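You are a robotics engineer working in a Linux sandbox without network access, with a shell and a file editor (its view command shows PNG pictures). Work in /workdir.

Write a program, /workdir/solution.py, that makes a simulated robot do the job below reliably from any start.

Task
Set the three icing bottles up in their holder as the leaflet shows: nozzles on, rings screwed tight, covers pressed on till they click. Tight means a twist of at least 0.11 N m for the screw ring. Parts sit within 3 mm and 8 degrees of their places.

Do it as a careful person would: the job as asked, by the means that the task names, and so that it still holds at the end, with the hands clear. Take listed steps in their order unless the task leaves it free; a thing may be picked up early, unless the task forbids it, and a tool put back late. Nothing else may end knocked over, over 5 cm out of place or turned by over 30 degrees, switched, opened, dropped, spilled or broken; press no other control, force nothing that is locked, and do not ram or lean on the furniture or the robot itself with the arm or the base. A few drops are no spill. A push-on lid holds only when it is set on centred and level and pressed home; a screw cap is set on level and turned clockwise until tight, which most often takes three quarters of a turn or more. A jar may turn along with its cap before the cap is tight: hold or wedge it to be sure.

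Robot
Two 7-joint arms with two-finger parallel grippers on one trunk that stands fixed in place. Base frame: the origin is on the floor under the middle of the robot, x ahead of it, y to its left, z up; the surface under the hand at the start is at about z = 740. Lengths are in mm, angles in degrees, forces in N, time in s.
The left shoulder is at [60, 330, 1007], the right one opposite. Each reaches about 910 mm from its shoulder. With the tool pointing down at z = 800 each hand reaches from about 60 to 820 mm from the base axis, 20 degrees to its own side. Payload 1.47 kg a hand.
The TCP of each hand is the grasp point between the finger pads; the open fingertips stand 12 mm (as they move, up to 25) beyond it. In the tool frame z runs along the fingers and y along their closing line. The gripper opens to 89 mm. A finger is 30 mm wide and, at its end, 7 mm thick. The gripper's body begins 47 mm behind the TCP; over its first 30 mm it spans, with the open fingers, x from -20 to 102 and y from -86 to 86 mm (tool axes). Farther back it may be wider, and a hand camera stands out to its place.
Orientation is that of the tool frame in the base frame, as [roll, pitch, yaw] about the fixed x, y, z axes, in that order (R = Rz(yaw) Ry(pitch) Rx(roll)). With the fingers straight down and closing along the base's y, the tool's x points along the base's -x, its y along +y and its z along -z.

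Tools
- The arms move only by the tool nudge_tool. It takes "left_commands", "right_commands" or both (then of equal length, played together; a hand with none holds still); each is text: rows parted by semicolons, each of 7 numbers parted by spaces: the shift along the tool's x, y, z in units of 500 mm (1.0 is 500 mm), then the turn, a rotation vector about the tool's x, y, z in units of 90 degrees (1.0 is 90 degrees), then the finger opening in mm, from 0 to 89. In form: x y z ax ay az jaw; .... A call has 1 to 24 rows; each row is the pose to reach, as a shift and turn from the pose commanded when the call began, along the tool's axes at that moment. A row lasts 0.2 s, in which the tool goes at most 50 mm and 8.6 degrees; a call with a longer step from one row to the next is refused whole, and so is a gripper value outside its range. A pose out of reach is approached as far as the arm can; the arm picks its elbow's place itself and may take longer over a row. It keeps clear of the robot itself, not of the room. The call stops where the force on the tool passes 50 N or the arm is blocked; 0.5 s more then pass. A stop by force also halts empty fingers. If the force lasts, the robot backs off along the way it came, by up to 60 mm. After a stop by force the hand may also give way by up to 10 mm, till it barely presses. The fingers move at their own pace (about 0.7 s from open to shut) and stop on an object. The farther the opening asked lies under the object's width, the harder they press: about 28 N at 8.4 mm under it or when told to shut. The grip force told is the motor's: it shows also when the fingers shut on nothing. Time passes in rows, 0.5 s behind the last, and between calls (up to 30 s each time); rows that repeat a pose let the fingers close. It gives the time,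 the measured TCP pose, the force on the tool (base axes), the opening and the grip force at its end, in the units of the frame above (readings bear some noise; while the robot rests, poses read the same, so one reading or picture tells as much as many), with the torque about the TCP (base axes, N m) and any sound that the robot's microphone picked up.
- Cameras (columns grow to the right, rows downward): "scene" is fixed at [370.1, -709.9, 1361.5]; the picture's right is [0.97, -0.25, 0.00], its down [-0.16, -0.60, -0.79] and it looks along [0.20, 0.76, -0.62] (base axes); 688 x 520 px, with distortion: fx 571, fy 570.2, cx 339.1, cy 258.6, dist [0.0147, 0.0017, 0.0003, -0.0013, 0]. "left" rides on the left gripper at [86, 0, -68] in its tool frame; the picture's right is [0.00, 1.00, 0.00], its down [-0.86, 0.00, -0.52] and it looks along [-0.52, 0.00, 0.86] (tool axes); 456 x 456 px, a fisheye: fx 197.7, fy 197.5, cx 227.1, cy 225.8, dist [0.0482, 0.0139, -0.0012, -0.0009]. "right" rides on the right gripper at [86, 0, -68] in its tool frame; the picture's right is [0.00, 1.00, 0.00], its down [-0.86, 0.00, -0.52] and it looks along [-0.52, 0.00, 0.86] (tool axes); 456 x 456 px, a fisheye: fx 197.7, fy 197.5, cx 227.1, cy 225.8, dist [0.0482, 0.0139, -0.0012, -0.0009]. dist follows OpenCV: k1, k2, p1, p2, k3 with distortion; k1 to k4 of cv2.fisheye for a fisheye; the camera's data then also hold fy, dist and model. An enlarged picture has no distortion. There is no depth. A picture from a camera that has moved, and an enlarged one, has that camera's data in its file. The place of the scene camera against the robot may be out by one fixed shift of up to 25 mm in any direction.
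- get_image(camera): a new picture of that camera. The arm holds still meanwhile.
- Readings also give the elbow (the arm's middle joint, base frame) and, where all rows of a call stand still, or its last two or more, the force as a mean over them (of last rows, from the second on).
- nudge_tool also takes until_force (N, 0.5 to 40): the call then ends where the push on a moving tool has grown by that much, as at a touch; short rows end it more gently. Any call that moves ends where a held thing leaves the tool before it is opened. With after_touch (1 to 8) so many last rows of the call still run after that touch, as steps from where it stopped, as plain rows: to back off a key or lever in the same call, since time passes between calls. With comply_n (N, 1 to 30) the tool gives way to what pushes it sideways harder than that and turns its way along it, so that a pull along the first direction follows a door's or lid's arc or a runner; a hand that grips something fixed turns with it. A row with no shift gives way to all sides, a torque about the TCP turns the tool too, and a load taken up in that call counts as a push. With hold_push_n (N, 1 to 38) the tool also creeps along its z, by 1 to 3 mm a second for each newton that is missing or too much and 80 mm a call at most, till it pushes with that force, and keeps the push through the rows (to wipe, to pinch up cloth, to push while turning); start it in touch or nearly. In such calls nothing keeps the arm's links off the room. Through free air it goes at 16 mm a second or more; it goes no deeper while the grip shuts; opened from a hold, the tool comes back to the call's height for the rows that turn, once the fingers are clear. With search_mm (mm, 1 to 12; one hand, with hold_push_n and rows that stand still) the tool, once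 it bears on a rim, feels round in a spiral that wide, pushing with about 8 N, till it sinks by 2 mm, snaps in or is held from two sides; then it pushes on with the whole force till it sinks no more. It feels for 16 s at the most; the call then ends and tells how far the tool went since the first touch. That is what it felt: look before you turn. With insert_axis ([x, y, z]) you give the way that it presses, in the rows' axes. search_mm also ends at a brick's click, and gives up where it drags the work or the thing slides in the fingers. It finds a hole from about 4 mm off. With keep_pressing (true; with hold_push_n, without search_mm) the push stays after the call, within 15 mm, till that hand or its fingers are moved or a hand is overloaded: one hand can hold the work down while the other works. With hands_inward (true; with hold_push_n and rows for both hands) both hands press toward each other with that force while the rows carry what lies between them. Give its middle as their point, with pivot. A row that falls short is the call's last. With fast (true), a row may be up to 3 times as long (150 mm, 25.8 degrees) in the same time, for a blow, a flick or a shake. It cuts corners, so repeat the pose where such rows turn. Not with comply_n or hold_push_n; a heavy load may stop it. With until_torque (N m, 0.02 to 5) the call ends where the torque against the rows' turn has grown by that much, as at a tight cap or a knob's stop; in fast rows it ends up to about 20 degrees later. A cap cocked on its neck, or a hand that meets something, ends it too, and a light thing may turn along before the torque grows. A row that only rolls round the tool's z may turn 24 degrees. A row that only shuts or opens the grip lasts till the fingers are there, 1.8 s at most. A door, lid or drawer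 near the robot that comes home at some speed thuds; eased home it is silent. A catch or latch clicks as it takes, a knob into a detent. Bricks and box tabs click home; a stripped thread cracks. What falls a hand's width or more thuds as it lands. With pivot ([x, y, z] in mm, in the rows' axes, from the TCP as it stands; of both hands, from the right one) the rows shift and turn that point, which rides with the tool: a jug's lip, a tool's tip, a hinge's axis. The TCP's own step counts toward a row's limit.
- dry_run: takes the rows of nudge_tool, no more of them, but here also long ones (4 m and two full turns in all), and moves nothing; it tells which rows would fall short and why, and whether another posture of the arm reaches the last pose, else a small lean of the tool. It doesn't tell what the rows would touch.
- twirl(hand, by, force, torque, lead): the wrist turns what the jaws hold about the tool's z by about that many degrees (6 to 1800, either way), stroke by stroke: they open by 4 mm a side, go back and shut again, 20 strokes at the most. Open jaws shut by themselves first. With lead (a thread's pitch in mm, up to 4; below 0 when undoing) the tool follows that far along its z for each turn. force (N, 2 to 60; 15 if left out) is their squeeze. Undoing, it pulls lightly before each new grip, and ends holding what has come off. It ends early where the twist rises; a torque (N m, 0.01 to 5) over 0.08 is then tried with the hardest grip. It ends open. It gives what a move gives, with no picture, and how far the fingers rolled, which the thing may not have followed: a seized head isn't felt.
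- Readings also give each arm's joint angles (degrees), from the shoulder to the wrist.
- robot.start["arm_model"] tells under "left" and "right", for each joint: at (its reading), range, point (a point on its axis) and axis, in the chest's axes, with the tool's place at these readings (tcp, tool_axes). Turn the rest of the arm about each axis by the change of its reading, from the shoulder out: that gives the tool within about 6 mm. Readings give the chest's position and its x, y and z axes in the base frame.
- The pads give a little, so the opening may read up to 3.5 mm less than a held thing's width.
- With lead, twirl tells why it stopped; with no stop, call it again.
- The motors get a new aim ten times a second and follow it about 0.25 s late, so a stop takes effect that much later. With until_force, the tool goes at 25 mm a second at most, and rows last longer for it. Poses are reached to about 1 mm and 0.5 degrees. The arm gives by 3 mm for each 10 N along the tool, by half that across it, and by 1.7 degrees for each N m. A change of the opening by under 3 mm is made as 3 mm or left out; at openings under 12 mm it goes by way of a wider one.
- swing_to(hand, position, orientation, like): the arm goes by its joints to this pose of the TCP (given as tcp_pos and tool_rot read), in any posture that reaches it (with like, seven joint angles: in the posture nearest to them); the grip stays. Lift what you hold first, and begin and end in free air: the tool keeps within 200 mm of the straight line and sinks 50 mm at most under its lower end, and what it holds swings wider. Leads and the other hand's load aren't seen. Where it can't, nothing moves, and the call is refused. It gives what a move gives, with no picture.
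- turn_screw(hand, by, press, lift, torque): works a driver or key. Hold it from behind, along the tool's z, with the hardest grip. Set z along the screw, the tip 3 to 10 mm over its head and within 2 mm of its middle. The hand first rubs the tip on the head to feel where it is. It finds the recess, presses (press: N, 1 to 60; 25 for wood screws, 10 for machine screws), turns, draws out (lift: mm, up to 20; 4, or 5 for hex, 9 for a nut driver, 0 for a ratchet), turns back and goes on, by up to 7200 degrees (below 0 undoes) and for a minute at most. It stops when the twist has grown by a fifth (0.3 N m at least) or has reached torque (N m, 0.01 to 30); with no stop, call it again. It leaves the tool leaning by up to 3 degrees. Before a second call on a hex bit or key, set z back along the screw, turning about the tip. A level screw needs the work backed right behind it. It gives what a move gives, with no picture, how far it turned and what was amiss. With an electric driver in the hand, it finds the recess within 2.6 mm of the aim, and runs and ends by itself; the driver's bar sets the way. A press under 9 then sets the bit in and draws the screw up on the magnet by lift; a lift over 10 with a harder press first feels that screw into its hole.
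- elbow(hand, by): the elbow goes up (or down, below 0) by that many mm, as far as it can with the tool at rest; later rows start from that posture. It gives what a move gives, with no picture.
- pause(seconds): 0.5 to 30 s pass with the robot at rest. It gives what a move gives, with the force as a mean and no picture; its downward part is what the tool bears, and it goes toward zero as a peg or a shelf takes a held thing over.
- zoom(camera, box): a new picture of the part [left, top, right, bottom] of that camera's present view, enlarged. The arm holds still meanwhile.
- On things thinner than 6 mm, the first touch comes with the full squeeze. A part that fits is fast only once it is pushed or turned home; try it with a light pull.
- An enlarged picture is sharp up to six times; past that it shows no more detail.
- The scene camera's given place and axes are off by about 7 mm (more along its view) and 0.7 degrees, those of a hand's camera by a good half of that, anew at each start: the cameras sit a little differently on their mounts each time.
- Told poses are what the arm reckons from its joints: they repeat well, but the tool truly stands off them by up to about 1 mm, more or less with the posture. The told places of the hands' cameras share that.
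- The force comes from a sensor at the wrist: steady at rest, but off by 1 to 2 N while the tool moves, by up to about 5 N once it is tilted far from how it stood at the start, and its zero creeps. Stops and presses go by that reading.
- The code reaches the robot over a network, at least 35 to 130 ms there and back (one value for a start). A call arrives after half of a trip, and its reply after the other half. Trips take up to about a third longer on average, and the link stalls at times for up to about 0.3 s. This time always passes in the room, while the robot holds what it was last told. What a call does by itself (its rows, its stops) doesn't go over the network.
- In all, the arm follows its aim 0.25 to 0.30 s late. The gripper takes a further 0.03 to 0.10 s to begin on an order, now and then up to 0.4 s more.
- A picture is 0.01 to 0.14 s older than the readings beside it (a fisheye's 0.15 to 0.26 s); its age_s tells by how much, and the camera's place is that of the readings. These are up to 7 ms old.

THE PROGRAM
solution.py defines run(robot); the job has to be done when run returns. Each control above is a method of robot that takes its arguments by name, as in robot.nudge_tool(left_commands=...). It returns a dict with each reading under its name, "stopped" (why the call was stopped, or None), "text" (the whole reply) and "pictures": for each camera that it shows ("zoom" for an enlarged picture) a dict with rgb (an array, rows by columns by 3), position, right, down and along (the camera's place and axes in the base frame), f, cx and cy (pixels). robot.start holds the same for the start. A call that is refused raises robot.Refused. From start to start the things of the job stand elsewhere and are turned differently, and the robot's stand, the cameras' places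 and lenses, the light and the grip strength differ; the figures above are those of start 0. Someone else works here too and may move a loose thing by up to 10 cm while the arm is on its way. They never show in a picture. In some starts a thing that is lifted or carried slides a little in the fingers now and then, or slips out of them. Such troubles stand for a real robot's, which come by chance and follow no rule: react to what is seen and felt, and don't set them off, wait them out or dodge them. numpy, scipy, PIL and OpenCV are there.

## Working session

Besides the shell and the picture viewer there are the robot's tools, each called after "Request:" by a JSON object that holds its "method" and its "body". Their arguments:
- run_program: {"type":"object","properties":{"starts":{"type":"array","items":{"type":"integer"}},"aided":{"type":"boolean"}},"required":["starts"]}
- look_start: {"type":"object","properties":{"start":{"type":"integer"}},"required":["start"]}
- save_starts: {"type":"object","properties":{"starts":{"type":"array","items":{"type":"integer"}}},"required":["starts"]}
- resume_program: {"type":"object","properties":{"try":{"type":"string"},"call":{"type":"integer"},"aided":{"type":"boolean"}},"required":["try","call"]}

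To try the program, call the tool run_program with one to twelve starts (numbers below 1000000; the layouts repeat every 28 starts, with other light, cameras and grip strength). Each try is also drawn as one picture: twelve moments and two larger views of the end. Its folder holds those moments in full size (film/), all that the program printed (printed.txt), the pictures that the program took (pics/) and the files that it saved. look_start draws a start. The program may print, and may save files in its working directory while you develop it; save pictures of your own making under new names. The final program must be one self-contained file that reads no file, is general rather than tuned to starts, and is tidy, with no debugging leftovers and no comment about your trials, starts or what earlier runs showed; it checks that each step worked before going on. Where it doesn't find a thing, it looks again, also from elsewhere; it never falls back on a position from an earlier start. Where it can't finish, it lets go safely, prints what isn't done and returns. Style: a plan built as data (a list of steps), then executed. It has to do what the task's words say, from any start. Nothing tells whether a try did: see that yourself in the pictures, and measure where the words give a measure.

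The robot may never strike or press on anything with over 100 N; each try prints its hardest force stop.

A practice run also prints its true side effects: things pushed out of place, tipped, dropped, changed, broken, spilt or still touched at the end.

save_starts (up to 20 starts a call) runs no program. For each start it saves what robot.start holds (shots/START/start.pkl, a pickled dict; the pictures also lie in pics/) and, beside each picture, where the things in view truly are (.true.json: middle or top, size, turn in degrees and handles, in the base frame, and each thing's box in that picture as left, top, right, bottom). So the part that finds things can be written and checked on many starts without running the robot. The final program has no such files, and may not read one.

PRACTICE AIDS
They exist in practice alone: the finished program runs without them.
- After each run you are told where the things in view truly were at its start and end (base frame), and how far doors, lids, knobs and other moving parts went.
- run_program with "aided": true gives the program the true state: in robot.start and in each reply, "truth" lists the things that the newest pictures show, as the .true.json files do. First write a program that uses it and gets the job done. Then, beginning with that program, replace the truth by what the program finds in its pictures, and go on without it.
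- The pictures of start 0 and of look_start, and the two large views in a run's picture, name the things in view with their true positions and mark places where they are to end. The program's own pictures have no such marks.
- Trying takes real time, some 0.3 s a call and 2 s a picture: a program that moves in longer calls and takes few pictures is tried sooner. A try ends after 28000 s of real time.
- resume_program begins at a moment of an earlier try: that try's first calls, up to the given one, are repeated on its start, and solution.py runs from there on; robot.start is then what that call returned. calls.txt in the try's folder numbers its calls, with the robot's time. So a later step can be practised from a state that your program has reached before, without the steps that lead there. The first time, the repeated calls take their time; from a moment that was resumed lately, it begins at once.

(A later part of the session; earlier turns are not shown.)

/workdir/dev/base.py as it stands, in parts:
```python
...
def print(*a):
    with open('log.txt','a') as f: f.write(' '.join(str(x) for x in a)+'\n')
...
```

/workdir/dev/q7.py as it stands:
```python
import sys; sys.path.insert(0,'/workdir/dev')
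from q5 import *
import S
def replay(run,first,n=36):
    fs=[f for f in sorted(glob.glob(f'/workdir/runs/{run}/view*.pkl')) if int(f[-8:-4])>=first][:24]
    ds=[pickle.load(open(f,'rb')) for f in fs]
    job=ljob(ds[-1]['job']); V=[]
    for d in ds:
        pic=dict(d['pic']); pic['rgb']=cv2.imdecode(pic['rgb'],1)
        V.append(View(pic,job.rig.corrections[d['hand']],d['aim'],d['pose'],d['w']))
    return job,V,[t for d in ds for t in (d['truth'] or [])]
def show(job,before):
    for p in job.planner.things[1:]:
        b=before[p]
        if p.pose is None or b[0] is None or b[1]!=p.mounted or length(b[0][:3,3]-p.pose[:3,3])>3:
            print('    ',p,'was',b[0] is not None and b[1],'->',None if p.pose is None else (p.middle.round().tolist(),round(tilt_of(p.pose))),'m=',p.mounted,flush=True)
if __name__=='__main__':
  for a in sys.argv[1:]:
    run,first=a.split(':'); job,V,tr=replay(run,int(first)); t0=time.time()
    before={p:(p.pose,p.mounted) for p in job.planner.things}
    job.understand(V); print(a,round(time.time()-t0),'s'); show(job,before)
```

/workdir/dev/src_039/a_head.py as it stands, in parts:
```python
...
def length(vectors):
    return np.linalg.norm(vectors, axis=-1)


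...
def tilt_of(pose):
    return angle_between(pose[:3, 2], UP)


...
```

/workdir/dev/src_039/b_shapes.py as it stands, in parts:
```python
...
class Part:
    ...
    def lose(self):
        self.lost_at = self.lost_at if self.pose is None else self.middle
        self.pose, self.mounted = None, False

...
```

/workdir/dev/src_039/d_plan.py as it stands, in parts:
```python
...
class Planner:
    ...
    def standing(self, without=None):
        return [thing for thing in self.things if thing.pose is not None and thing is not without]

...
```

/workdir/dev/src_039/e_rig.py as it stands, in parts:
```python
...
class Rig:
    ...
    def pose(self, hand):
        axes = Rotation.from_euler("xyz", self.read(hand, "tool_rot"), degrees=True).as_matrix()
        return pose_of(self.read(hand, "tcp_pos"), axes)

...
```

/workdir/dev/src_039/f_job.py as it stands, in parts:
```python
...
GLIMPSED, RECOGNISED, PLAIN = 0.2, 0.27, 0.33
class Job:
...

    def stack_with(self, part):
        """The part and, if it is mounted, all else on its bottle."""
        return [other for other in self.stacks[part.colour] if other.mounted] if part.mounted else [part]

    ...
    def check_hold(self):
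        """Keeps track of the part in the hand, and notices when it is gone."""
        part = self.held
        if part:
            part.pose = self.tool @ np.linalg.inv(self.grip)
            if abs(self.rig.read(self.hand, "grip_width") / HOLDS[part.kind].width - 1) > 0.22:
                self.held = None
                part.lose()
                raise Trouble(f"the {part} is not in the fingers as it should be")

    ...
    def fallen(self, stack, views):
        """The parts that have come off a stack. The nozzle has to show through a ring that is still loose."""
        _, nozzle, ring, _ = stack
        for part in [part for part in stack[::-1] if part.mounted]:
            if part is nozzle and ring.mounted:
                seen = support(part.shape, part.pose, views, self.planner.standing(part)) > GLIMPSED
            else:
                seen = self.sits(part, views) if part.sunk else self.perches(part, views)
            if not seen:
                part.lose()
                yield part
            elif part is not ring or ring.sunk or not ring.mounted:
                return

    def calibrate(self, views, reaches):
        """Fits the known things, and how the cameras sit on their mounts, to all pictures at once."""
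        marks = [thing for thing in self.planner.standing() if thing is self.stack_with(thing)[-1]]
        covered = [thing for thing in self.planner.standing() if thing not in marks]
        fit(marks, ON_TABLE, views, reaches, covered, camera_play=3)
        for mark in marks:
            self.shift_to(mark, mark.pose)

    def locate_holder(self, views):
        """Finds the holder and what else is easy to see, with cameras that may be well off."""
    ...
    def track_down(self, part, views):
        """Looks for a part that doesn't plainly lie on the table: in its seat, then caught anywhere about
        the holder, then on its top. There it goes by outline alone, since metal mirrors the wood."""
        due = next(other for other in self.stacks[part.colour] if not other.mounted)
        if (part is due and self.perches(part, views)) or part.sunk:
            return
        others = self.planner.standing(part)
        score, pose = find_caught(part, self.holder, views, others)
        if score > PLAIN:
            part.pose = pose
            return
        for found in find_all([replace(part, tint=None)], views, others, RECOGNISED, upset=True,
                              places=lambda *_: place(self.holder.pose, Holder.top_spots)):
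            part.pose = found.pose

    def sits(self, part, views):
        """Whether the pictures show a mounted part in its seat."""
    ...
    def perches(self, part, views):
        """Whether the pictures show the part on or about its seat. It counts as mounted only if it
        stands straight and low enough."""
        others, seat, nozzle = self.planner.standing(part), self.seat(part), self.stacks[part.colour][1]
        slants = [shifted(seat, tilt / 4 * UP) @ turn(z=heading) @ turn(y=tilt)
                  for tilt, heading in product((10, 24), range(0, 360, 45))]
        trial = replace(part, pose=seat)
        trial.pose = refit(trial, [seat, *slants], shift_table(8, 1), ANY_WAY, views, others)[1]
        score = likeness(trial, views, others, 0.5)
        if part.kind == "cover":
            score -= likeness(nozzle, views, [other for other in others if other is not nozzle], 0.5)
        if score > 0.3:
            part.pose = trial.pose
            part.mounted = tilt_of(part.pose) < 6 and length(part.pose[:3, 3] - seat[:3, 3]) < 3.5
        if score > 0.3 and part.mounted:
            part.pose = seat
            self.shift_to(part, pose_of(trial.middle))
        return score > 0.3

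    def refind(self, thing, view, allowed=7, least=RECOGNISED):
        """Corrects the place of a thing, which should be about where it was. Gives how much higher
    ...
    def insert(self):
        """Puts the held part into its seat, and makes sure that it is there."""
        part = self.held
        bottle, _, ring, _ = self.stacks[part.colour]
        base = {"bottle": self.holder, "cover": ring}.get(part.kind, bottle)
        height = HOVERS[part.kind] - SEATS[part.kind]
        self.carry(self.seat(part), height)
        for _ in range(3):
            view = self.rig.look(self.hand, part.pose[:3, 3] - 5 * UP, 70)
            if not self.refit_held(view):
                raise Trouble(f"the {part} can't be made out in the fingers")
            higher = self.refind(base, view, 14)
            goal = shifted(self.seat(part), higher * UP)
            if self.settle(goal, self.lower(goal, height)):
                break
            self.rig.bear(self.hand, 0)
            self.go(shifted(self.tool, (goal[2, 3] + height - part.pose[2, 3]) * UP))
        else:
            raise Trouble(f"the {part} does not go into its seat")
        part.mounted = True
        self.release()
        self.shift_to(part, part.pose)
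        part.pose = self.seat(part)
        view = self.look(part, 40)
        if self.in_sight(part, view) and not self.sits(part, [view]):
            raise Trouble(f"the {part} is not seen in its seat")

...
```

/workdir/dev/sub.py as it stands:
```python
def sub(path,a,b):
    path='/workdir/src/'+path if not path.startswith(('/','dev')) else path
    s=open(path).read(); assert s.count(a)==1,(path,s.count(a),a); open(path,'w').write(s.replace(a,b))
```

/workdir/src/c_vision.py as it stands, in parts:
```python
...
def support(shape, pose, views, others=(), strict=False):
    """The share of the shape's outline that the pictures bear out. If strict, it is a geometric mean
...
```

Request:
{"method": "run_program", "body": {"starts": [169,170,171,172,173,174,175], "aided": true}}

```text
start 169: the program ran to its end; ended at 365 s after 249 calls; force stops 0; side effects: none; picture: runs/039_start169/film.png
truly, at the start (base frame, mm): bottle holder middle [648.0, -85.0, 755.0], turned -90.0 degrees; icing bottle middle [353.0, 107.0, 791.0], turned 120.0 degrees; round nozzle middle [471.0, 150.0, 758.0], turned -74.0 degrees; icing bottle middle [566.0, 88.0, 791.0], turned 111.0 degrees; star nozzle middle [775.0, -10.0, 759.0], turned 76.0 degrees; icing bottle middle [764.0, 117.0, 791.0], turned 53.0 degrees; grass nozzle middle [661.0, -310.0, 756.0], turned 64.0 degrees; screw ring middle [521.0, -125.0, 753.0], turned -102.0 degrees; nozzle cover middle [466.0, -279.0, 756.0], turned 154.0 degrees; screw ring middle [496.0, -210.0, 753.0], turned 84.0 degrees; nozzle cover middle [479.0, 60.0, 756.0], turned -154.0 degrees; screw ring middle [768.0, -69.0, 753.0], turned -102.0 degrees; nozzle cover middle [558.0, -232.0, 756.0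], turned 69.0 degrees; stitch wheel middle [568.0, -428.0, 763.0], turned -90.0 degrees; edge wheel middle [568.0, -512.0, 763.0], turned -90.0 degrees
truly, at the end (base frame, mm): bottle holder middle [648.0, -85.0, 755.0], turned -90.0 degrees; icing bottle middle [648.0, 0.0, 797.0], turned -97.0 degrees; round nozzle middle [648.0, 0.0, 856.0], turned 97.0 degrees; icing bottle middle [649.0, -85.0, 797.0], turned -174.0 degrees; star nozzle middle [649.0, -84.0, 857.0], turned 47.0 degrees; icing bottle middle [649.0, -169.0, 797.0], turned 23.0 degrees; grass nozzle middle [649.0, -169.0, 854.0], turned 18.0 degrees; screw ring middle [648.0, 0.0, 836.0], turned 85.0 degrees; nozzle cover middle [466.0, -279.0, 756.0], turned 154.0 degrees; screw ring middle [496.0, -210.0, 753.0], turned 84.0 degrees; nozzle cover middle [477.0, 63.0, 756.0], turned 142.0 degrees; screw ring middle [768.0, -69.0, 753.0], turned -102.0 degrees; nozzle cover middle [558.0, -232.0, 756.0], turned 69.0 degrees; piping leaflet middle [932.0, -85.0, 873.0], turned -90.0 degrees; edge wheel middle [568.0, -512.0, 763.0], turned -90.0 degrees; stitch wheel middle [568.0, -428.0, 763.0], turned -90.0 degrees

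start 170: the program ran to its end; ended at 574 s after 371 calls; force stops 2, the hardest at 66 N; side effects: none; picture: runs/039_start170/film.png
truly, at the start (base frame, mm): bottle holder middle [607.0, 10.0, 755.0], turned -89.0 degrees; icing bottle middle [691.0, 41.0, 791.0], turned 84.0 degrees; round nozzle middle [422.0, 203.0, 758.0], turned -37.0 degrees; icing bottle middle [730.0, 272.0, 791.0], turned -16.0 degrees; star nozzle middle [700.0, 188.0, 759.0], turned -66.0 degrees; icing bottle middle [510.0, 193.0, 791.0], turned -31.0 degrees; grass nozzle middle [612.0, 227.0, 756.0], turned -58.0 degrees; screw ring middle [496.0, -239.0, 753.0], turned -87.0 degrees; nozzle cover middle [495.0, -120.0, 756.0], turned 19.0 degrees; screw ring middle [468.0, 42.0, 753.0], turned 149.0 degrees; nozzle cover middle [708.0, -82.0, 756.0], turned -116.0 degrees; screw ring middle [409.0, -111.0, 753.0], turned -90.0 degrees; nozzle cover middle [702.0, -209.0, 756.0], turned 158.0 degrees; stitch wheel middle [518.0, -328.0, 763.0], turned -90.0 degrees; wavy wheel middle [608.0, -328.0, 763.0], turned -90.0 degrees; edge wheel middle [518.0, -412.0, 763.0], turned -90.0 degrees
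truly, at the end (base frame, mm): bottle holder middle [607.0, 10.0, 755.0], turned -89.0 degrees; icing bottle middle [606.0, 94.0, 797.0], turned -88.0 degrees; round nozzle middle [606.0, 95.0, 856.0], turned -174.0 degrees; icing bottle middle [607.0, 10.0, 797.0], turned -90.0 degrees; star nozzle middle [607.0, 10.0, 857.0], turned -170.0 degrees; icing bottle middle [609.0, -75.0, 797.0], turned -61.0 degrees; grass nozzle middle [610.0, -75.0, 854.0], turned -74.0 degrees; screw ring middle [606.0, 94.0, 836.0], turned -175.0 degrees; nozzle cover middle [495.0, -120.0, 756.0], turned 19.0 degrees; screw ring middle [421.0, 31.0, 753.0], turned 164.0 degrees; nozzle cover middle [708.0, -82.0, 756.0], turned -116.0 degrees; screw ring middle [409.0, -111.0, 753.0], turned -90.0 degrees; nozzle cover middle [702.0, -209.0, 756.0], turned 158.0 degrees; piping leaflet middle [865.0, 12.0, 873.0], turned -91.0 degrees; edge wheel middle [518.0, -412.0, 763.0], turned -90.0 degrees; stitch wheel middle [518.0, -328.0, 763.0], turned -90.0 degrees
truly, parts that move: light switch rocker turns from -7 (shut) to 7 (open) degrees: 7 at the start, 7 to 7 on the way, 7 at the end
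mount red round: the arm was stopped: stopped in row 10 (left hand): the force on the tool passed its limit at 62 N (the readings are from after the stop); the commanded pose is now the measured one
taking stock: the red ring can't be put down

start 171: the program ran to its end; ended at 164 s after 96 calls; force stops 0; side effects: none; picture: runs/039_start171/film.png
truly, at the start (base frame, mm): bottle holder middle [593.0, -41.0, 755.0], turned -93.0 degrees; icing bottle middle [689.0, 213.0, 791.0], turned 19.0 degrees; round nozzle middle [489.0, 25.0, 758.0], turned -41.0 degrees; icing bottle middle [407.0, 160.0, 791.0], turned 35.0 degrees; star nozzle middle [732.0, 121.0, 759.0], turned 113.0 degrees; icing bottle middle [496.0, 176.0, 791.0], turned -34.0 degrees; grass nozzle middle [578.0, 135.0, 756.0], turned 172.0 degrees; screw ring middle [718.0, -19.0, 753.0], turned -26.0 degrees; nozzle cover middle [725.0, -100.0, 756.0], turned -67.0 degrees; screw ring middle [562.0, -217.0, 753.0], turned -54.0 degrees; nozzle cover middle [480.0, -129.0, 756.0], turned 129.0 degrees; screw ring middle [428.0, 78.0, 753.0], turned -179.0 degrees; nozzle cover middle [376.0, -92.0, 756.0], turned -19.0 degrees; stitch wheel middle [518.0, -378.0, 763.0], turned -90.0 degrees; folded blue t-shirt middle [538.0, 421.0, 771.0], turned -89.0 degrees; wavy wheel middle [608.0, -378.0, 763.0], turned -90.0 degrees
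truly, at the end (base frame, mm): bottle holder middle [593.0, -41.0, 755.0], turned -94.0 degrees; icing bottle middle [599.0, 43.0, 797.0], turned -5.0 degrees; round nozzle middle [489.0, 25.0, 758.0], turned -41.0 degrees; icing bottle middle [407.0, 160.0, 791.0], turned 35.0 degrees; star nozzle middle [732.0, 121.0, 759.0], turned 113.0 degrees; icing bottle middle [496.0, 176.0, 791.0], turned -34.0 degrees; grass nozzle middle [578.0, 135.0, 756.0], turned 172.0 degrees; screw ring middle [718.0, -19.0, 753.0], turned -26.0 degrees; nozzle cover middle [757.0, -91.0, 756.0], turned 10.0 degrees; screw ring middle [562.0, -217.0, 753.0], turned -54.0 degrees; nozzle cover middle [480.0, -129.0, 756.0], turned 129.0 degrees; screw ring middle [428.0, 78.0, 753.0], turned -179.0 degrees; nozzle cover middle [376.0, -92.0, 756.0], turned -19.0 degrees; piping leaflet middle [873.0, -14.0, 873.0], turned -92.0 degrees; edge wheel middle [518.0, -462.0, 763.0], turned -90.0 degrees; stitch wheel middle [518.0, -378.0, 763.0], turned -90.0 degrees

start 172: the program ran to its end; ended at 152 s after 94 calls; force stops 0; side effects: none; picture: runs/039_start172/film.png
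truly, at the start (base frame, mm): bottle holder middle [658.0, 4.0, 755.0], turned -88.0 degrees; icing bottle middle [410.0, -47.0, 791.0], turned -120.0 degrees; round nozzle middle [750.0, 83.0, 758.0], turned 97.0 degrees; icing bottle middle [432.0, 43.0, 791.0], turned 81.0 degrees; star nozzle middle [502.0, 256.0, 759.0], turned 63.0 degrees; icing bottle middle [742.0, 189.0, 791.0], turned 73.0 degrees; grass nozzle middle [456.0, 175.0, 756.0], turned 86.0 degrees; screw ring middle [556.0, -235.0, 753.0], turned -127.0 degrees; nozzle cover middle [549.0, -89.0, 756.0], turned 66.0 degrees; screw ring middle [769.0, -201.0, 753.0], turned 19.0 degrees; nozzle cover middle [471.0, -140.0, 756.0], turned 8.0 degrees; screw ring middle [567.0, 45.0, 753.0], turned -142.0 degrees; nozzle cover middle [637.0, -186.0, 756.0], turned 169.0 degrees; stitch wheel middle [568.0, -328.0, 763.0], turned -90.0 degrees; wavy wheel middle [658.0, -328.0, 763.0], turned -90.0 degrees; edge wheel middle [568.0, -412.0, 763.0], turned -90.0 degrees
truly, at the end (base frame, mm): bottle holder middle [658.0, -2.0, 755.0], turned -88.0 degrees; icing bottle middle [656.0, 84.0, 797.0], turned -118.0 degrees; round nozzle middle [750.0, 83.0, 758.0], turned 97.0 degrees; icing bottle middle [432.0, 43.0, 791.0], turned 81.0 degrees; star nozzle middle [502.0, 256.0, 759.0], turned 63.0 degrees; icing bottle middle [742.0, 189.0, 791.0], turned 73.0 degrees; grass nozzle middle [456.0, 175.0, 756.0], turned 86.0 degrees; screw ring middle [556.0, -235.0, 753.0], turned -127.0 degrees; nozzle cover middle [549.0, -89.0, 756.0], turned 66.0 degrees; screw ring middle [769.0, -201.0, 753.0], turned 19.0 degrees; nozzle cover middle [471.0, -140.0, 756.0], turned 8.0 degrees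; screw ring middle [567.0, 45.0, 753.0], turned -142.0 degrees; nozzle cover middle [637.0, -186.0, 756.0], turned 169.0 degrees; piping leaflet middle [924.0, 13.0, 873.0], turned -90.0 degrees; folded blue t-shirt middle [588.0, 471.0, 771.0], turned -89.0 degrees; folded blue t-shirt middle [598.0, 475.0, 750.0], turned -91.0 degrees

start 173: the program ran to its end; ended at 177 s after 112 calls; force stops 0; side effects: none; picture: runs/039_start173/film.png
truly, at the start (base frame, mm): bottle holder middle [474.0, 21.0, 755.0], turned -44.0 degrees; icing bottle middle [663.0, 151.0, 791.0], turned 102.0 degrees; round nozzle middle [705.0, 231.0, 758.0], turned 75.0 degrees; icing bottle middle [723.0, -124.0, 791.0], turned -59.0 degrees; star nozzle middle [784.0, -24.0, 759.0], turned -24.0 degrees; icing bottle middle [601.0, 250.0, 791.0], turned 160.0 degrees; grass nozzle middle [531.0, 279.0, 756.0], turned -83.0 degrees; screw ring middle [399.0, -189.0, 753.0], turned 47.0 degrees; nozzle cover middle [495.0, -139.0, 756.0], turned 161.0 degrees; screw ring middle [575.0, -193.0, 753.0], turned -36.0 degrees; nozzle cover middle [708.0, 44.0, 756.0], turned -24.0 degrees; screw ring middle [709.0, -197.0, 753.0], turned -95.0 degrees; nozzle cover middle [817.0, -192.0, 756.0], turned 62.0 degrees; stitch wheel middle [618.0, -328.0, 763.0], turned -90.0 degrees; edge wheel middle [618.0, -412.0, 763.0], turned -90.0 degrees
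truly, at the end (base frame, mm): bottle holder middle [474.0, 21.0, 755.0], turned -44.0 degrees; icing bottle middle [413.0, 79.0, 797.0], turned 101.0 degrees; round nozzle middle [705.0, 231.0, 758.0], turned 75.0 degrees; icing bottle middle [474.0, 20.0, 797.0], turned -15.0 degrees; star nozzle middle [784.0, -24.0, 759.0], turned -24.0 degrees; icing bottle middle [601.0, 250.0, 791.0], turned 160.0 degrees; grass nozzle middle [531.0, 279.0, 756.0], turned -83.0 degrees; screw ring middle [399.0, -189.0, 753.0], turned 47.0 degrees; nozzle cover middle [495.0, -139.0, 756.0], turned 161.0 degrees; screw ring middle [575.0, -193.0, 753.0], turned -36.0 degrees; nozzle cover middle [708.0, 44.0, 756.0], turned -24.0 degrees; screw ring middle [709.0, -197.0, 753.0], turned -95.0 degrees; nozzle cover middle [817.0, -192.0, 756.0], turned 62.0 degrees; stitch wheel middle [618.0, -328.0, 763.0], turned -90.0 degrees; edge wheel middle [618.0, -412.0, 763.0], turned -90.0 degrees

start 174: the program ran to its end; ended at 554 s after 348 calls; force stops 0; side effects: none; picture: runs/039_start174/film.png
truly, at the start (base frame, mm): bottle holder middle [590.0, -51.0, 755.0], turned -92.0 degrees; icing bottle middle [454.0, 137.0, 791.0], turned -78.0 degrees; round nozzle middle [418.0, 58.0, 758.0], turned -87.0 degrees; icing bottle middle [689.0, 215.0, 791.0], turned -40.0 degrees; star nozzle middle [364.0, 167.0, 759.0], turned 27.0 degrees; icing bottle middle [541.0, 172.0, 791.0], turned 35.0 degrees; grass nozzle middle [620.0, 153.0, 756.0], turned -89.0 degrees; screw ring middle [417.0, -32.0, 753.0], turned 173.0 degrees; nozzle cover middle [701.0, -28.0, 756.0], turned -5.0 degrees; screw ring middle [488.0, -44.0, 753.0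], turned 103.0 degrees; nozzle cover middle [652.0, -251.0, 756.0], turned 126.0 degrees; screw ring middle [393.0, -205.0, 753.0], turned -44.0 degrees; nozzle cover middle [718.0, -176.0, 756.0], turned 36.0 degrees; stitch wheel middle [518.0, -378.0, 763.0], turned -90.0 degrees; wavy wheel middle [608.0, -378.0, 763.0], turned -90.0 degrees; folded blue t-shirt middle [538.0, 421.0, 771.0], turned -89.0 degrees
truly, at the end (base frame, mm): bottle holder middle [589.0, -52.0, 755.0], turned -92.0 degrees; icing bottle middle [592.0, 33.0, 797.0], turned 97.0 degrees; round nozzle middle [592.0, 34.0, 856.0], turned 104.0 degrees; icing bottle middle [590.0, -52.0, 797.0], turned -55.0 degrees; star nozzle middle [590.0, -52.0, 857.0], turned 57.0 degrees; icing bottle middle [586.0, -136.0, 797.0], turned 51.0 degrees; grass nozzle middle [587.0, -136.0, 854.0], turned -88.0 degrees; screw ring middle [592.0, 33.0, 836.0], turned 87.0 degrees; nozzle cover middle [701.0, -28.0, 756.0], turned -5.0 degrees; screw ring middle [488.0, -44.0, 753.0], turned 103.0 degrees; nozzle cover middle [652.0, -251.0, 756.0], turned 126.0 degrees; screw ring middle [393.0, -205.0, 753.0], turned -44.0 degrees; nozzle cover middle [718.0, -176.0, 756.0], turned 36.0 degrees; piping leaflet middle [870.0, -37.0, 873.0], turned -88.0 degrees; edge wheel middle [518.0, -462.0, 763.0], turned -90.0 degrees; stitch wheel middle [518.0, -378.0, 763.0], turned -90.0 degrees

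start 175: the program ran to its end; ended at 181 s after 111 calls; force stops 0; side effects: none; picture: runs/039_start175/film.png
truly, at the start (base frame, mm): bottle holder middle [519.0, 165.0, 755.0], turned 8.0 degrees; icing bottle middle [395.0, -25.0, 791.0], turned -96.0 degrees; round nozzle middle [573.0, 268.0, 758.0], turned -97.0 degrees; icing bottle middle [741.0, 273.0, 791.0], turned 58.0 degrees; star nozzle middle [777.0, -92.0, 759.0], turned 127.0 degrees; icing bottle middle [339.0, 213.0, 791.0], turned -117.0 degrees; grass nozzle middle [721.0, 92.0, 756.0], turned -150.0 degrees; screw ring middle [664.0, 6.0, 753.0], turned 137.0 degrees; nozzle cover middle [585.0, -8.0, 756.0], turned 30.0 degrees; screw ring middle [474.0, 39.0, 753.0], turned -92.0 degrees; nozzle cover middle [420.0, -173.0, 756.0], turned 51.0 degrees; screw ring middle [646.0, -128.0, 753.0], turned -78.0 degrees; nozzle cover middle [505.0, -128.0, 756.0], turned -39.0 degrees; folded blue t-shirt middle [588.0, 470.0, 771.0], turned -89.0 degrees; folded blue t-shirt middle [598.0, 474.0, 750.0], turned -91.0 degrees
truly, at the end (base frame, mm): bottle holder middle [519.0, 168.0, 755.0], turned 6.0 degrees; icing bottle middle [434.0, 159.0, 797.0], turned -80.0 degrees; round nozzle middle [573.0, 268.0, 758.0], turned -97.0 degrees; icing bottle middle [520.0, 168.0, 797.0], turned -165.0 degrees; star nozzle middle [777.0, -92.0, 759.0], turned 127.0 degrees; icing bottle middle [339.0, 213.0, 791.0], turned -117.0 degrees; grass nozzle middle [721.0, 92.0, 756.0], turned -150.0 degrees; screw ring middle [664.0, 6.0, 753.0], turned 137.0 degrees; nozzle cover middle [585.0, -8.0, 756.0], turned 30.0 degrees; screw ring middle [474.0, 39.0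, 753.0], turned -92.0 degrees; nozzle cover middle [420.0, -173.0, 756.0], turned 51.0 degrees; screw ring middle [646.0, -128.0, 753.0], turned -78.0 degrees; nozzle cover middle [505.0, -128.0, 756.0], turned -39.0 degrees; folded blue t-shirt middle [588.0, 470.0, 771.0], turned -89.0 degrees; folded blue t-shirt middle [598.0, 474.0, 750.0], turned -91.0 degrees; piping leaflet middle [930.0, 19.0, 873.0], turned -91.0 degrees
```

```bash
cd /workdir && awk '/ODD red ring/{f=1} f' runs/039_start170/log.txt | grep -v "look [lr] \|swing" | cut -c1-230 | head -150
```

```text
  ODD red ring on own slant
  take(red ring) 
    reach(red ring, 52.0) 
      park() 
      -> refind(red ring) like=0.51 moved=[0.7, 0.8, 0.0] err=[0.6, 0.6, -0.5] ttilt=0
      -> refind(red cover) like=0.55 moved=[0.7, 0.3, 0.0] err=[0.3, 0.5, -0.6] ttilt=96
      #133 196.5 nudge r n=5 d=[0.4, 0.6, 168.4] a=[0.1, 0.1, -0.1] j=52  p= [496.7, -238.9, 798.3] [180.0, 0.0, 89.9] F= [0.4, 0.3, 0.3] T= [-0.05, 0.03, 0.01] w= 52.2 0.1 q= [10, 12, 2, 133, -1, 35, -78]  
      -> refind(red ring) like=0.64 moved=[-0.3, 0.8, 0.0] err=[0.2, 1.3, -0.5] ttilt=0
      #135 197.6 nudge r n=1 d=[1.2, -0.5, -0.2] a=[-0.0, 0.0, -0.1] j=52  p= [495.6, -238.2, 798.0] [180.0, 0.0, 90.0] F= [-0.5, 0.2, 0.2] T= [-0.04, -0.07, 0.0] w= 52.2 0.1 q= [10, 12, 2, 134, -1, 34, -78]  
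      #136 199.7 nudge r n=7 d=[0.5, 0.6, 30.6] a=[0.0, -0.0, 0.0] j=52 {'until_force': 6} p= [496.4, -237.3, 767.2] [180.0, 0.0, 89.9] F= [-0.3, 0.1, 0.4] T= [-0.02, -0.04, 0.01] w= 52.2 0.1 q= [10, 16, 2, 134, -1, 30, -77]  
    -> reach(red ring, 52.0) high by -0.2
    #137 200.7 nudge r n=1 d=[0.0, 0.0, 0.0] a=[0.0, 0.0, 0.0] j=0  p= [496.7, -237.2, 767.5] [180.0, 0.0, 90.0] F= [-0.2, 0.4, 0.3] T= [-0.06, -0.03, 0.0] w= 38.1 27.7 q= [10, 16, 2, 134, -1, 30, -77]  
  -> take(red ring) err=[-0.3, 0.4, -0.5] ttilt=0 tilt=0.0 corr=[2.4, 6.8, 4.8]
  carry(55) 
    -> low_way(red ring) [785, 806, 861, 914, 923, 926]
    #139 201.8 nudge r n=1 d=[0.0, 0.0, -18.0] a=[0.0, 0.0, -0.0] j=0  p= [496.4, -237.2, 786.1] [180.0, 0.0, 90.0] F= [-0.3, 0.4, 0.2] T= [-0.08, -0.04, 0.0] w= 38.1 27.6 q= [10, 14, 2, 134, -1, 33, -77]  
    #140 205.9 nudge r n=17 d=[329.6, 109.9, -139.7] a=[-0.0, 28.0, 0.0] j=0  p= [605.2, 93.1, 926.1] [179.9, -28.1, 90.0] F= [-0.6, -0.3, 1.4] T= [-0.08, -0.07, -0.03] w= 38.1 27.6 q= [20, 36, 15, 82, 20, 50, -69]  
    -> arm_clear(red ring) True
    #141 206.8 nudge r n=1 d=[-2.8, 1.1, 3.8] a=[0.1, -0.1, 0.0] j=0  p= [606.5, 91.7, 921.8] [179.9, -28.1, 90.4] F= [-0.8, 0.3, 1.7] T= [-0.18, -0.09, -0.05] w= 38.1 27.9 q= [20, 36, 15, 82, 20, 50, -70]  
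  -> refit_held() sup=0.57 moved=[0.5, -0.1, 0.0] tool=[0.1, 0.6, -0.1] turn=[0.3, -0.8, 0.0] err=[0.1, -0.4, 0.0] ttilt=28
    #143 208.0 nudge r n=1 d=[0.2, -0.9, 0.7] a=[-0.4, 0.7, -0.0] j=0  p= [605.9, 92.4, 921.3] [179.8, -28.8, 90.1] F= [-0.6, -0.4, 1.7] T= [-0.09, -0.08, -0.03] w= 38.1 27.7 q= [20, 36, 16, 83, 20, 48, -70]  
    #144 212.4 nudge r n=24 d=[-27.5, -0.4, 49.5] a=[-0.2, 0.0, -0.3] j=0 {'until_force': 4} p= [606.1, 91.9, 883.3] [179.7, -28.8, 90.1] F= [-0.5, -0.9, 2.5] T= [-0.13, -0.07, -0.03] w= 38.1 28.1 q= [20, 39, 16, 85, 21, 44, -72] 
  -> lower(55) gap 17.0
  release() 
    #145 213.5 nudge r n=1 d=[-0.0, 0.0, 0.0] a=[0.0, -0.0, -0.0] j=52  p= [605.4, 92.4, 883.0] [179.7, -28.7, 90.1] F= [-0.6, -0.2, 1.7] T= [-0.12, -0.07, -0.04] w= 52.2 0.1 q= [20, 39, 16, 85, 21, 44, -72]  
    #146 214.8 nudge r n=3 d=[47.8, 0.5, -87.2] a=[0.0, -0.0, 0.0] j=52  p= [605.5, 92.1, 981.9] [179.7, -28.7, 90.1] F= [-0.8, -0.4, 1.2] T= [-0.06, -0.11, -0.05] w= 52.2 0.0 q= [20, 33, 16, 77, 18, 56, -66]  
== take_stock() [call 146, t=215]
  let_go() 
  survey() 
    park() 
    track_down(red ring) 
      -> perches(red ring) True mounted=False like=0.57 tilt=0.5 err=[-0.1, -1.2, 0.3] ttilt=0
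    -> perches(round nozzle) False mounted=True like=0.29 tilt=False err=[0.8, -5.4, 0.0] ttilt=0
    -> perches(red bottle) True mounted=True like=0.46 tilt=0.0 err=[-0.1, -1.2, 0.0] ttilt=0
    -> perches(star nozzle) True mounted=True like=0.49 tilt=0.0 err=[0.7, -0.4, -0.5] ttilt=0
    -> perches(grass nozzle) True mounted=True like=0.59 tilt=0.0 err=[-0.1, -0.4, 0.2] ttilt=0
    track_down(red ring) 
      find_caught red ring 0.53 ([605.9, 93.8, 844.4], 0, 'err=[-0.1, -1.2, 0.4] ttilt=0')
    track_down(round nozzle) 
      -> perches(round nozzle) False mounted=False like=0.29 tilt=False 
      find_caught round nozzle 0.06 ([609.5, -75.4, 856.2], 2, 'err=[3.5, -170.4, 0.2] ttilt=0')
  -> survey() 
      wooden holder ([607.6, 9.5, 755.0], 0) m=False err=[0.6, -0.5, 0.0] ttilt=0
      red bottle ([605.8, 93.8, 797.0], 0) m=True err=[-0.2, -1.2, 0.0] ttilt=0
      round nozzle None m=False 
      red ring ([605.9, 93.8, 844.4], 0) m=False err=[-0.1, -1.2, 0.4] ttilt=0
      red cover ([495.3, -120.7, 755.4], 96) m=False err=[0.3, -0.7, -0.6] ttilt=96
      blue bottle ([607.8, 9.5, 797.0], 0) m=True err=[0.8, -0.5, 0.0] ttilt=0
      star nozzle ([607.8, 9.5, 856.5], 0) m=True err=[0.8, -0.5, -0.5] ttilt=0
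      blue ring ([468.2, 41.0, 752.5], 0) m=False err=[0.2, -1.0, -0.5] ttilt=0
      blue cover ([708.9, -82.5, 755.4], 96) m=False err=[0.9, -0.5, -0.6] ttilt=96
      green bottle ([609.8, -75.4, 797.0], 0) m=True err=[0.8, -1.4, 0.0] ttilt=0
      grass nozzle ([609.8, -75.4, 854.2], 0) m=True err=[-0.2, -0.4, 0.2] ttilt=0
      green ring ([409.1, -111.1, 752.5], 0) m=False err=[0.1, -0.1, -0.5] ttilt=0
      green cover ([702.4, -209.4, 755.4], 96) m=False err=[0.4, -0.4, -0.6] ttilt=96
== mount(round nozzle) [call 179, t=242]
  put_aside(red ring) 
    take(red ring) 
      reach(red ring, 52.0) 
        -> refind(red ring) like=0.5 moved=[-0.8, -0.6, 0.0] err=[-0.9, -1.8, 0.4] ttilt=0
        -> refind(blue ring) like=0.51 moved=[0.0, -1.1, 0.0] err=[0.3, -2.1, -0.5] ttilt=0
        #182 276.6 nudge l n=3 d=[1.3, 0.4, 75.1] a=[0.1, -0.0, -0.1] j=52  p= [605.6, 93.1, 891.7] [180.0, 0.4, -89.9] F= [-0.5, -0.2, -0.2] T= [0.02, -0.07, 0.0] w= 52.5 0.1 q= [23, 28, 1, 92, -1, 60, -66]  
        -> refind(red ring) like=0.51 moved=[-0.3, -0.4, 0.0] err=[-1.2, -2.2, 0.4] ttilt=0
        #184 277.7 nudge l n=1 d=[0.4, 0.8, 1.1] a=[0.0, -0.0, 0.3] j=52  p= [604.5, 92.5, 890.9] [-180.0, 0.3, -90.0] F= [-0.2, -0.1, -0.3] T= [0.03, -0.04, -0.01] w= 52.5 0.1 q= [23, 28, 1, 92, -1, 60, -66]  
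        #185 279.7 nudge l n=7 d=[-0.0, -0.3, 31.7] a=[0.0, -0.1, 0.2] j=52 {'until_force': 6} p= [605.4, 93.0, 858.7] [-179.6, 0.6, -90.5] F= [-0.2, -0.1, -0.3] T= [0.0, -0.03, -0.01] w= 52.5 0.1 q= [23, 30, 1, 94, -1, 56, -66]  
      -> reach(red ring, 52.0) high by -0.5
      #186 281.0 nudge l n=1 d=[0.0, 0.0, -0.0] a=[0.0, 0.0, -0.0] j=0  p= [605.5, 92.9, 858.9] [-179.6, 0.6, -90.5] F= [-0.2, -0.3, -0.2] T= [0.04, -0.02, -0.01] w= 38.1 28.1 q= [23, 30, 1, 94, -1, 56, -66]  
    -> take(red ring) err=[-0.4, -2.4, 0.4] ttilt=0 tilt=0.4 corr=[4.3, 5.6, 7.7]
    #188 282.7 nudge l n=4 d=[-1.2, -0.8, -110.3] a=[0.0, 0.0, -0.0] j=0  p= [604.9, 92.8, 968.6] [-179.7, 0.7, -90.5] F= [-0.4, -0.2, -2.4] T= [0.02, -0.03, -0.01] w= 38.1 27.4 q= [23, 24, 2, 84, -1, 71, -66]  
    lay_down() 
      carry(20) 
        -> low_way(red ring) [969, 894, 855, 787, 787]
        #189 283.6 nudge l n=1 d=[0.0, 0.0, 0.0] a=[-0.0, 0.0, -0.0] j=0  p= [605.2, 92.7, 969.0] [-179.6, 0.6, -90.5] F= [-0.1, -0.2, -1.9] T= [0.02, 0.0, -0.02] w= 38.1 28.4 q= [23, 24, 1, 84, -1, 71, -66]  
        #190 286.2 nudge l n=12 d=[-28.0, 187.0, 181.0] a=[-0.4, 0.1, -45.3] j=0  p= [495.0, 109.4, 835.1] [-177.3, -2.4, -58.3] F= [0.1, -0.1, 0.3] T= [0.03, -0.02, -0.02] w= 37.4 27.4 q= [28, 12, -1, 126, -2, 38, -30] STOP stopp
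        TROUBLE in carry(20) the arm was stopped: stopped in row 10 (left hand): the force on the tool passed its limit at 62 N (the readings are from after the stop); the commanded pose is now the measured one 
      TROUBLE in lay_down() the arm was stopped: stopped in row 10 (left hand): the force on the tool passed its limit at 62 N (the readings are from after the stop); the commanded pose is now the measured one 
    TROUBLE in put_aside(red ring) the arm was stopped: stopped in row 10 (left hand): the force on the tool passed its limit at 62 N (the readings are from after the stop); the commanded pose is now the measured one 
  TROUBLE in mount(round nozzle) the arm was stopped: stopped in row 10 (left hand): the force on the tool passed its limit at 62 N (the readings are from after the stop); the commanded pose is now the measured one 
== take_stock() [call 190, t=286]
  let_go() 
    lay_down() 
      carry(20) 
        -> low_way(red ring) [835, 787]
        #191 287.1 nudge l n=1 d=[0.0, 0.0, 0.0] a=[0.0, -0.0, 0.0] j=0  p= [495.0, 109.5, 835.4] [-177.2, -2.5, -58.4] F= [-0.2, -0.4, 1.0] T= [0.01, -0.03, 0.0] w= 37.4 27.7 q= [28, 12, -1, 127, -2, 38, -30]  
        #192 288.3 nudge l n=5 d=[-54.1, 58.6, 43.2] a=[-2.2, -3.0, -13.1] j=0  p= [492.2, 110.1, 835.7] [-176.8, -4.3, -54.4] F= [-1.2, -0.1, 2.4] T= [-0.01, 0.08, -0.02] w= 37.4 27.7 q= [28, 11, 0, 129, -1, 35, -26] STOP stopped
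        TROUBLE in carry(20) the arm was stopped: stopped in row 3 (left hand): the force on the tool passed its limit at 66 N (the readings are from after the stop); the commanded pose is now the measured one 
      TROUBLE in lay_down() the arm was stopped: stopped in row 3 (left hand): the force on the tool passed its limit at 66 N (the readings are from after the stop); the commanded pose is now the measured one 
    lay_down() 
      carry(20) 
        -> low_way(red ring) [836, 811, 810]
        #193 289.3 nudge l n=1 d=[0.0, -0.0, 0.0] a=[-0.0, -0.0, 0.0] j=0  p= [492.5, 109.0, 835.8] [-176.7, -4.5, -54.5] F= [-1.4, 0.1, 2.5] T= [-0.05, 0.11, -0.03] w= 37.4 27.7 q= [28, 11, 0, 129, -1, 35, -26]  
        #194 291.5 nudge l n=8 d=[105.8, 111.7, 50.9] a=[-4.2, -3.4, 35.8] j=0  p= [471.5, -42.6, 787.0] [-179.2, 0.4, -89.8] F= [0.1, 0.2, 0.0] T= [-0.03, 0.0, -0.01] w= 37.4 27.7 q= [34, 30, 9, 108, -8, 42, -42]  
        -> arm_clear(red ring) True
        #195 292.4 nudge l n=1 d=[1.0, 3.6, -0.1] a=[-0.5, 0.2, 0.4] j=0  p= [466.0, -43.2, 784.9] [-179.7, 0.2, -90.4] F= [-0.3, -0.1, -0.2] T= [0.01, -0.04, 0.0] w= 37.4 27.7 q= [34, 30, 10, 109, -8, 42, -43]  
      -> refit_held() sup=0.45 moved=[0.1, -5.0, 13.9] tool=[12.9, -0.2, -11.1] turn=[0.0, -39.7, 0.0] err=[0.1, 1.5, -2.6] ttilt=25
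        carry(20) 
          TROUBLE in carry(20) the red ring can't be put down from this grip 
        TROUBLE in lower(20) the red ring can't be put down from this grip 0.45
      TROUBLE in lay_down() the red ring can't be put down from this grip 
    lay_down() 
      carry(20) 
        TROUBLE in carry(20) the red ring can't be put down from this grip 
      TROUBLE in lay_down() the red ring can't be put down from this grip 
    lay_down() 
      carry(20) 
        TROUBLE in carry(20) the red ring can't be put down from this grip 
      TROUBLE in lay_down() the red ring can't be put down from this grip 
    TROUBLE in let_go() the red ring can't be put down 
  TROUBLE in take_stock() the red ring can't be put down 
== take_stock() [call 196, t=292]
  let_go() 
    lay_down() 
      carry(20) 
        -> low_way(red ring) [785, 806, 808, 808, 791]
        #197 294.1 nudge l n=1 d=[0.0, -0.0, 0.0] a=[0.0, -0.0, -0.0] j=0  p= [466.1, -43.3, 784.9] [-179.7, 0.2, -90.4] F= [-0.4, 0.0, -0.3] T= [-0.02, -0.05, -0.01] w= 37.4 27.5 q= [34, 30, 10, 109, -8, 42, -43]  
        #198 297.5 nudge l n=14 d=[-166.8, 60.6, -6.1] a=[-0.7, -0.5, -90.1] j=0  p= [406.4, 123.5, 791.5] [-180.0, 0.5, -0.6] F= [-0.5, 0.0, -0.5] T= [-0.01, -0.08, 0.0] w= 37.4 27.7 q= [35, 7, -4, 142, 1, 32, 29]  
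        -> arm_clear(red ring) True
        #199 298.4 nudge l n=1 d=[0.3, -0.4, 0.2] a=[0.1, 0.0, -0.3] j=0  p= [407.4, 124.1, 791.4] [-179.9, 0.5, -0.2] F= [-0.4, -0.1, -0.4] T= [0.0, -0.07, -0.01] w= 37.4 28.2 q= [35, 7, -4, 142, 1, 32, 29]  
      -> refit_held() sup=0.65 moved=[5.8, -0.1, 1.0] tool=[3.1, 0.2, -2.7] turn=[0.2, 14.6, 0.1] err=[0.8, -0.9, -0.4] ttilt=26
        carry(20) 
          -> low_way(red ring) [791, 791]
          #201 299.6 nudge l n=1 d=[-0.0, 0.0, 0.0] a=[-0.0, 0.0, -0.0] j=0  p= [407.3, 124.0, 791.4] [-179.9, 0.5, -0.2] F= [-0.5, 0.0, -0.4] T= [0.0, -0.07, -0.01] w= 37.4 27.7 q= [35, 7, -4, 142, 1, 32, 29]  
          #202 301.1 nudge l n=4 d=[-3.0, -0.0, -1.3] a=[-0.2, -14.6, -0.0] j=0  p= [404.1, 123.9, 793.0] [179.9, 15.1, -0.2] F= [-0.7, -0.1, -0.4] T= [-0.01, -0.08, 0.0] w= 37.4 27.6 q= [31, 13, -3, 130, 10, 50, 20]  
          -> arm_clear(red ring) True
          #203 302.0 nudge l n=1 d=[0.3, -0.1, 0.2] a=[-0.0, 0.0, 0.0] j=0  p= [404.0, 123.7, 793.0] [179.9, 15.1, -0.1] F= [-0.6, -0.1, -0.4] T= [0.0, -0.07, 0.0] w= 37.4 28.1 q= [31, 13, -3, 130, 10, 50, 20]  
        #204 302.8 nudge l n=1 d=[0.4, -0.3, 0.2] a=[0.0, 0.0, 0.0] j=0  p= [404.8, 124.5, 792.1] [179.9, 15.1, -0.1] F= [-0.6, -0.1, -0.4] T= [0.0, -0.07, 0.0] w= 37.4 28.0 q= [31, 14, -4, 130, 10, 50, 20]  
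        #205 305.5 nudge l n=10 d=[5.6, 0.4, 22.7] a=[0.0, 0.0, 0.0] j=0 {'until_force': 4} p= [404.2, 124.3, 768.8] [-180.0, 15.1, -0.1] F= [-0.5, -0.1, -0.4] T= [0.0, -0.05, -0.01] w= 37.4 27.7 q= [31, 17, -3, 131, 11, 47, 19]  
      -> lower(20) gap -3.9
      release() 
        #206 306.5 nudge l n=1 d=[0.0, 0.0, -0.0] a=[-0.0, -0.0, 0.0] j=52  p= [404.2, 124.3, 768.8] [-180.0, 15.1, -0.1] F= [-0.5, -0.1, -0.4] T= [-0.01, -0.05, 0.0] w= 52.5 0.0 q= [31, 17, -3, 131, 11, 47, 19]  
        #207 308.4 nudge l n=6 d=[-52.3, -0.0, -193.8] a=[-0.0, -0.0, 0.0] j=52  p= [404.0, 124.5, 969.6] [179.9, 15.0, -0.1] F= [-0.9, 0.0, -0.5] T= [-0.01, -0.11, 0.0] w= 52.5 0.1 q= [30, -2, -3, 118, 7, 78, 25]  
      -> refind(red ring) like=0.3 moved=[0.8, -0.3, 0.0] err=[7.8, -1.3, 14.7] ttilt=0
  survey() 
    park() 
    -> perches(red bottle) False mounted=True like=0.08 tilt=False err=[-5.9, 92.6, 0.0] ttilt=0
    -> perches(star nozzle) True mounted=True like=0.48 tilt=0.0 err=[0.8, -0.7, -0.5] ttilt=0
    -> perches(grass nozzle) True mounted=True like=0.58 tilt=0.0 err=[0.8, -0.6, 0.2] ttilt=0
  -> survey() 
      wooden holder ([607.5, 9.6, 755.0], 0) m=False err=[0.5, -0.4, 0.0] ttilt=0
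      red bottle ([463.4, 55.0, 762.0], 90) m=False err=[0.4, -1.0, 0.0] ttilt=90
      round nozzle ([472.2, -40.2, 748.3], 104) m=False err=[0.2, -0.2, 0.3] ttilt=109
      red ring ([412.8, 124.1, 752.5], 0) m=False err=[-0.2, -0.9, -0.5] ttilt=0
      red cover ([495.3, -120.5, 755.4], 96) m=False err=[0.3, -0.5, -0.6] ttilt=96
      blue bottle ([607.7, 9.1, 797.0], 0) m=True err=[0.7, -0.9, 0.0] ttilt=0
      star nozzle ([607.7, 9.1, 856.5], 0) m=True err=[0.7, -0.9, -0.5] ttilt=0
      blue ring ([420.8, 30.0, 752.5], 0) m=False err=[-0.2, -1.0, -0.5] ttilt=0
      blue cover ([708.8, -82.5, 755.4], 96) m=False err=[0.8, -0.5, -0.6] ttilt=96
      green bottle ([609.8, -75.6, 797.0], 0) m=True err=[0.8, -1.6, 0.0] ttilt=0
      grass nozzle ([609.8, -75.6, 854.2], 0) m=True err=[0.8, -0.6, 0.2] ttilt=0
      green ring ([409.1, -111.2, 752.5], 0) m=False err=[0.1, -0.2, -0.5] ttilt=0
```

```bash
cd /workdir && python3 - <<'EOF'
import sys; sys.path.insert(0,'dev')
from sub import sub
sub('f_job.py','''        """The parts that have come off a stack. The nozzle has to show through a ring that is still loose."""
        _, nozzle, ring, _ = stack
        for part in [part for part in stack[::-1] if part.mounted]:
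            if part is nozzle and ring.mounted:
                seen = support(part.shape, part.pose, views, self.planner.standing(part)) > GLIMPSED
            else:
                seen = self.sits(part, views) if part.sunk else self.perches(part, views)
            if not seen:
                part.lose()
                yield part
            elif part is not ring or ring.sunk or not ring.mounted:
                return
''','''        """The parts that have come off a stack. The topmost one in place vouches for those under it,
        unless it is a ring that is still loose."""
        for part in [part for part in stack[::-1] if part.mounted]:
            if not (self.sits(part, views) if part.sunk else self.perches(part, views)):
                part.lose()
                yield part
            elif part.kind != "ring" or part.sunk:
                return
''')
sub('f_job.py','''        due = next(other for other in self.stacks[part.colour] if not other.mounted)
        if (part is due and self.perches(part, views)) or part.sunk:
''','''        if ((part.kind == "bottle" or self.base(part).mounted) and self.perches(part, views)) or part.sunk:
''')
sub('f_job.py','''        stands straight and low enough."""
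        others, seat, nozzle = self.planner.standing(part), self.seat(part), self.stacks[part.colour][1]
''','''        stands straight and low enough. Of a nozzle under its ring, a glimpse will do."""
        others, seat, (_, nozzle, ring, _) = self.planner.standing(part), self.seat(part), self.stacks[part.colour]
        if part is nozzle and ring.mounted:
            part.mounted = support(part.shape, seat, views, others) > GLIMPSED
            part.pose = seat if part.mounted else part.pose
            return part.mounted
''')
sub('f_job.py','''tilt_of(part.pose) < 6 and length(part.pose[:3, 3] - seat[:3, 3]) < 3.5''','''tilt_of(part.pose) < 6 and abs(part.pose[2, 3] - seat[2, 3]) < 3.5''')
sub('f_job.py','''    def stack_with(self, part):''','''    def base(self, part):
        """The thing that the part goes onto."""
        bottle, _, ring, _ = self.stacks[part.colour]
        return {"bottle": self.holder, "cover": ring}.get(part.kind, bottle)

    def stack_with(self, part):''')
sub('f_job.py','''        part = self.held
        bottle, _, ring, _ = self.stacks[part.colour]
        base = {"bottle": self.holder, "cover": ring}.get(part.kind, bottle)
        height''','''        part = self.held
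        height''')
sub('f_job.py','higher = self.refind(base, view, 14)','higher = self.refind(self.base(part), view, 14)')
EOF
cat > dev/q11.py <<'EOF'
import sys; sys.path.insert(0,'/workdir/dev')
from q7 import *
import S
_l=S.likeness
for a in sys.argv[1:]:
    run,first=a.split(':'); job,V,tr=replay(run,int(first)); job.locate_holder(V); job.calibrate(V,(3,2,1,.5))
    for c,st in job.stacks.items():
        if not st[0].mounted: continue
        for p in st[1:]:
            if p.mounted or not job.base(p).mounted: continue
            sc=[]; S.likeness=lambda *a,**k:(sc.append(_l(*a,**k)),sc[-1])[1]
            keep=(p.pose,p.mounted); r=job.perches(p,V); print(a,p,'top',job.stack_with(st[0])[-1],r,p.mounted,np.round(sc,2),flush=True); p.pose,p.mounted=keep
EOF
grep -n "== take_stock" runs/039_start169/log.txt
(python3 dev/q7.py 039_start170:146 038_start158:148 038_start165:301 038_start159:376 036_start149:0 > /tmp/a.txt 2>&1 &  python3 dev/q11.py 038_start161:95 038_start167:129 038_start160:114 038_start164:210 039_start173:61 > /tmp/b.txt 2>&1; wait); cat /tmp/a.txt /tmp/b.txt
```

```text
1:== take_stock() [call 0, t=0]
300:== take_stock() [call 146, t=216]
039_start170:146 20 s
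     red ring was False -> ([606.0, 94.0, 844.0], 0) m= True
038_start158:148 22 s
     red ring was False -> ([571.0, -31.0, 844.0], 0) m= True
     green ring was False -> ([376.0, -89.0, 752.0], 0) m= False
     green cover was False -> ([476.0, -202.0, 755.0], 96) m= False
038_start165:301 22 s
     red bottle was True -> ([582.0, 93.0, 797.0], 0) m= True
     round nozzle was True -> ([582.0, 93.0, 856.0], 0) m= True
     red ring was True -> ([582.0, 93.0, 836.0], 0) m= True
     blue ring was False -> ([589.0, 8.0, 844.0], 0) m= True
     green ring was False -> ([328.0, -233.0, 752.0], 0) m= False
038_start159:376 15 s
     green ring was False -> ([406.0, 197.0, 844.0], 0) m= True
036_start149:0 109 s
     star nozzle was True -> ([535.0, 124.0, 749.0], 103) m= False
     blue ring was False -> ([488.0, 46.0, 842.0], 30) m= False
038_start161:95 round nozzle top red bottle False False [0.08]
038_start161:95 red ring top red bottle False False [0.04]
038_start161:95 star nozzle top blue bottle False False [0.18]
038_start161:95 blue ring top blue bottle False False [0.06]
038_start161:95 grass nozzle top green bottle False False [0.07]
038_start161:95 green ring top green bottle False False [0.08]
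038_start167:129 red ring top round nozzle False False [0.04]
038_start167:129 blue ring top star nozzle False False [0.05]
038_start167:129 grass nozzle top green bottle False False [0.05]
038_start167:129 green ring top green bottle False False [0.03]
038_start160:114 red ring top round nozzle False False [0.05]
038_start160:114 star nozzle top blue bottle False False [0.07]
038_start160:114 blue ring top blue bottle False False [0.06]
038_start160:114 grass nozzle top green bottle False False [0.06]
038_start160:114 green ring top green bottle False False [0.1]
038_start164:210 red ring top round nozzle False False [0.06]
038_start164:210 blue ring top star nozzle False False [0.13]
038_start164:210 green ring top grass nozzle False False [0.08]
039_start173:61 round nozzle top red bottle False False [0.06]
039_start173:61 red ring top red bottle False False [0.04]
```

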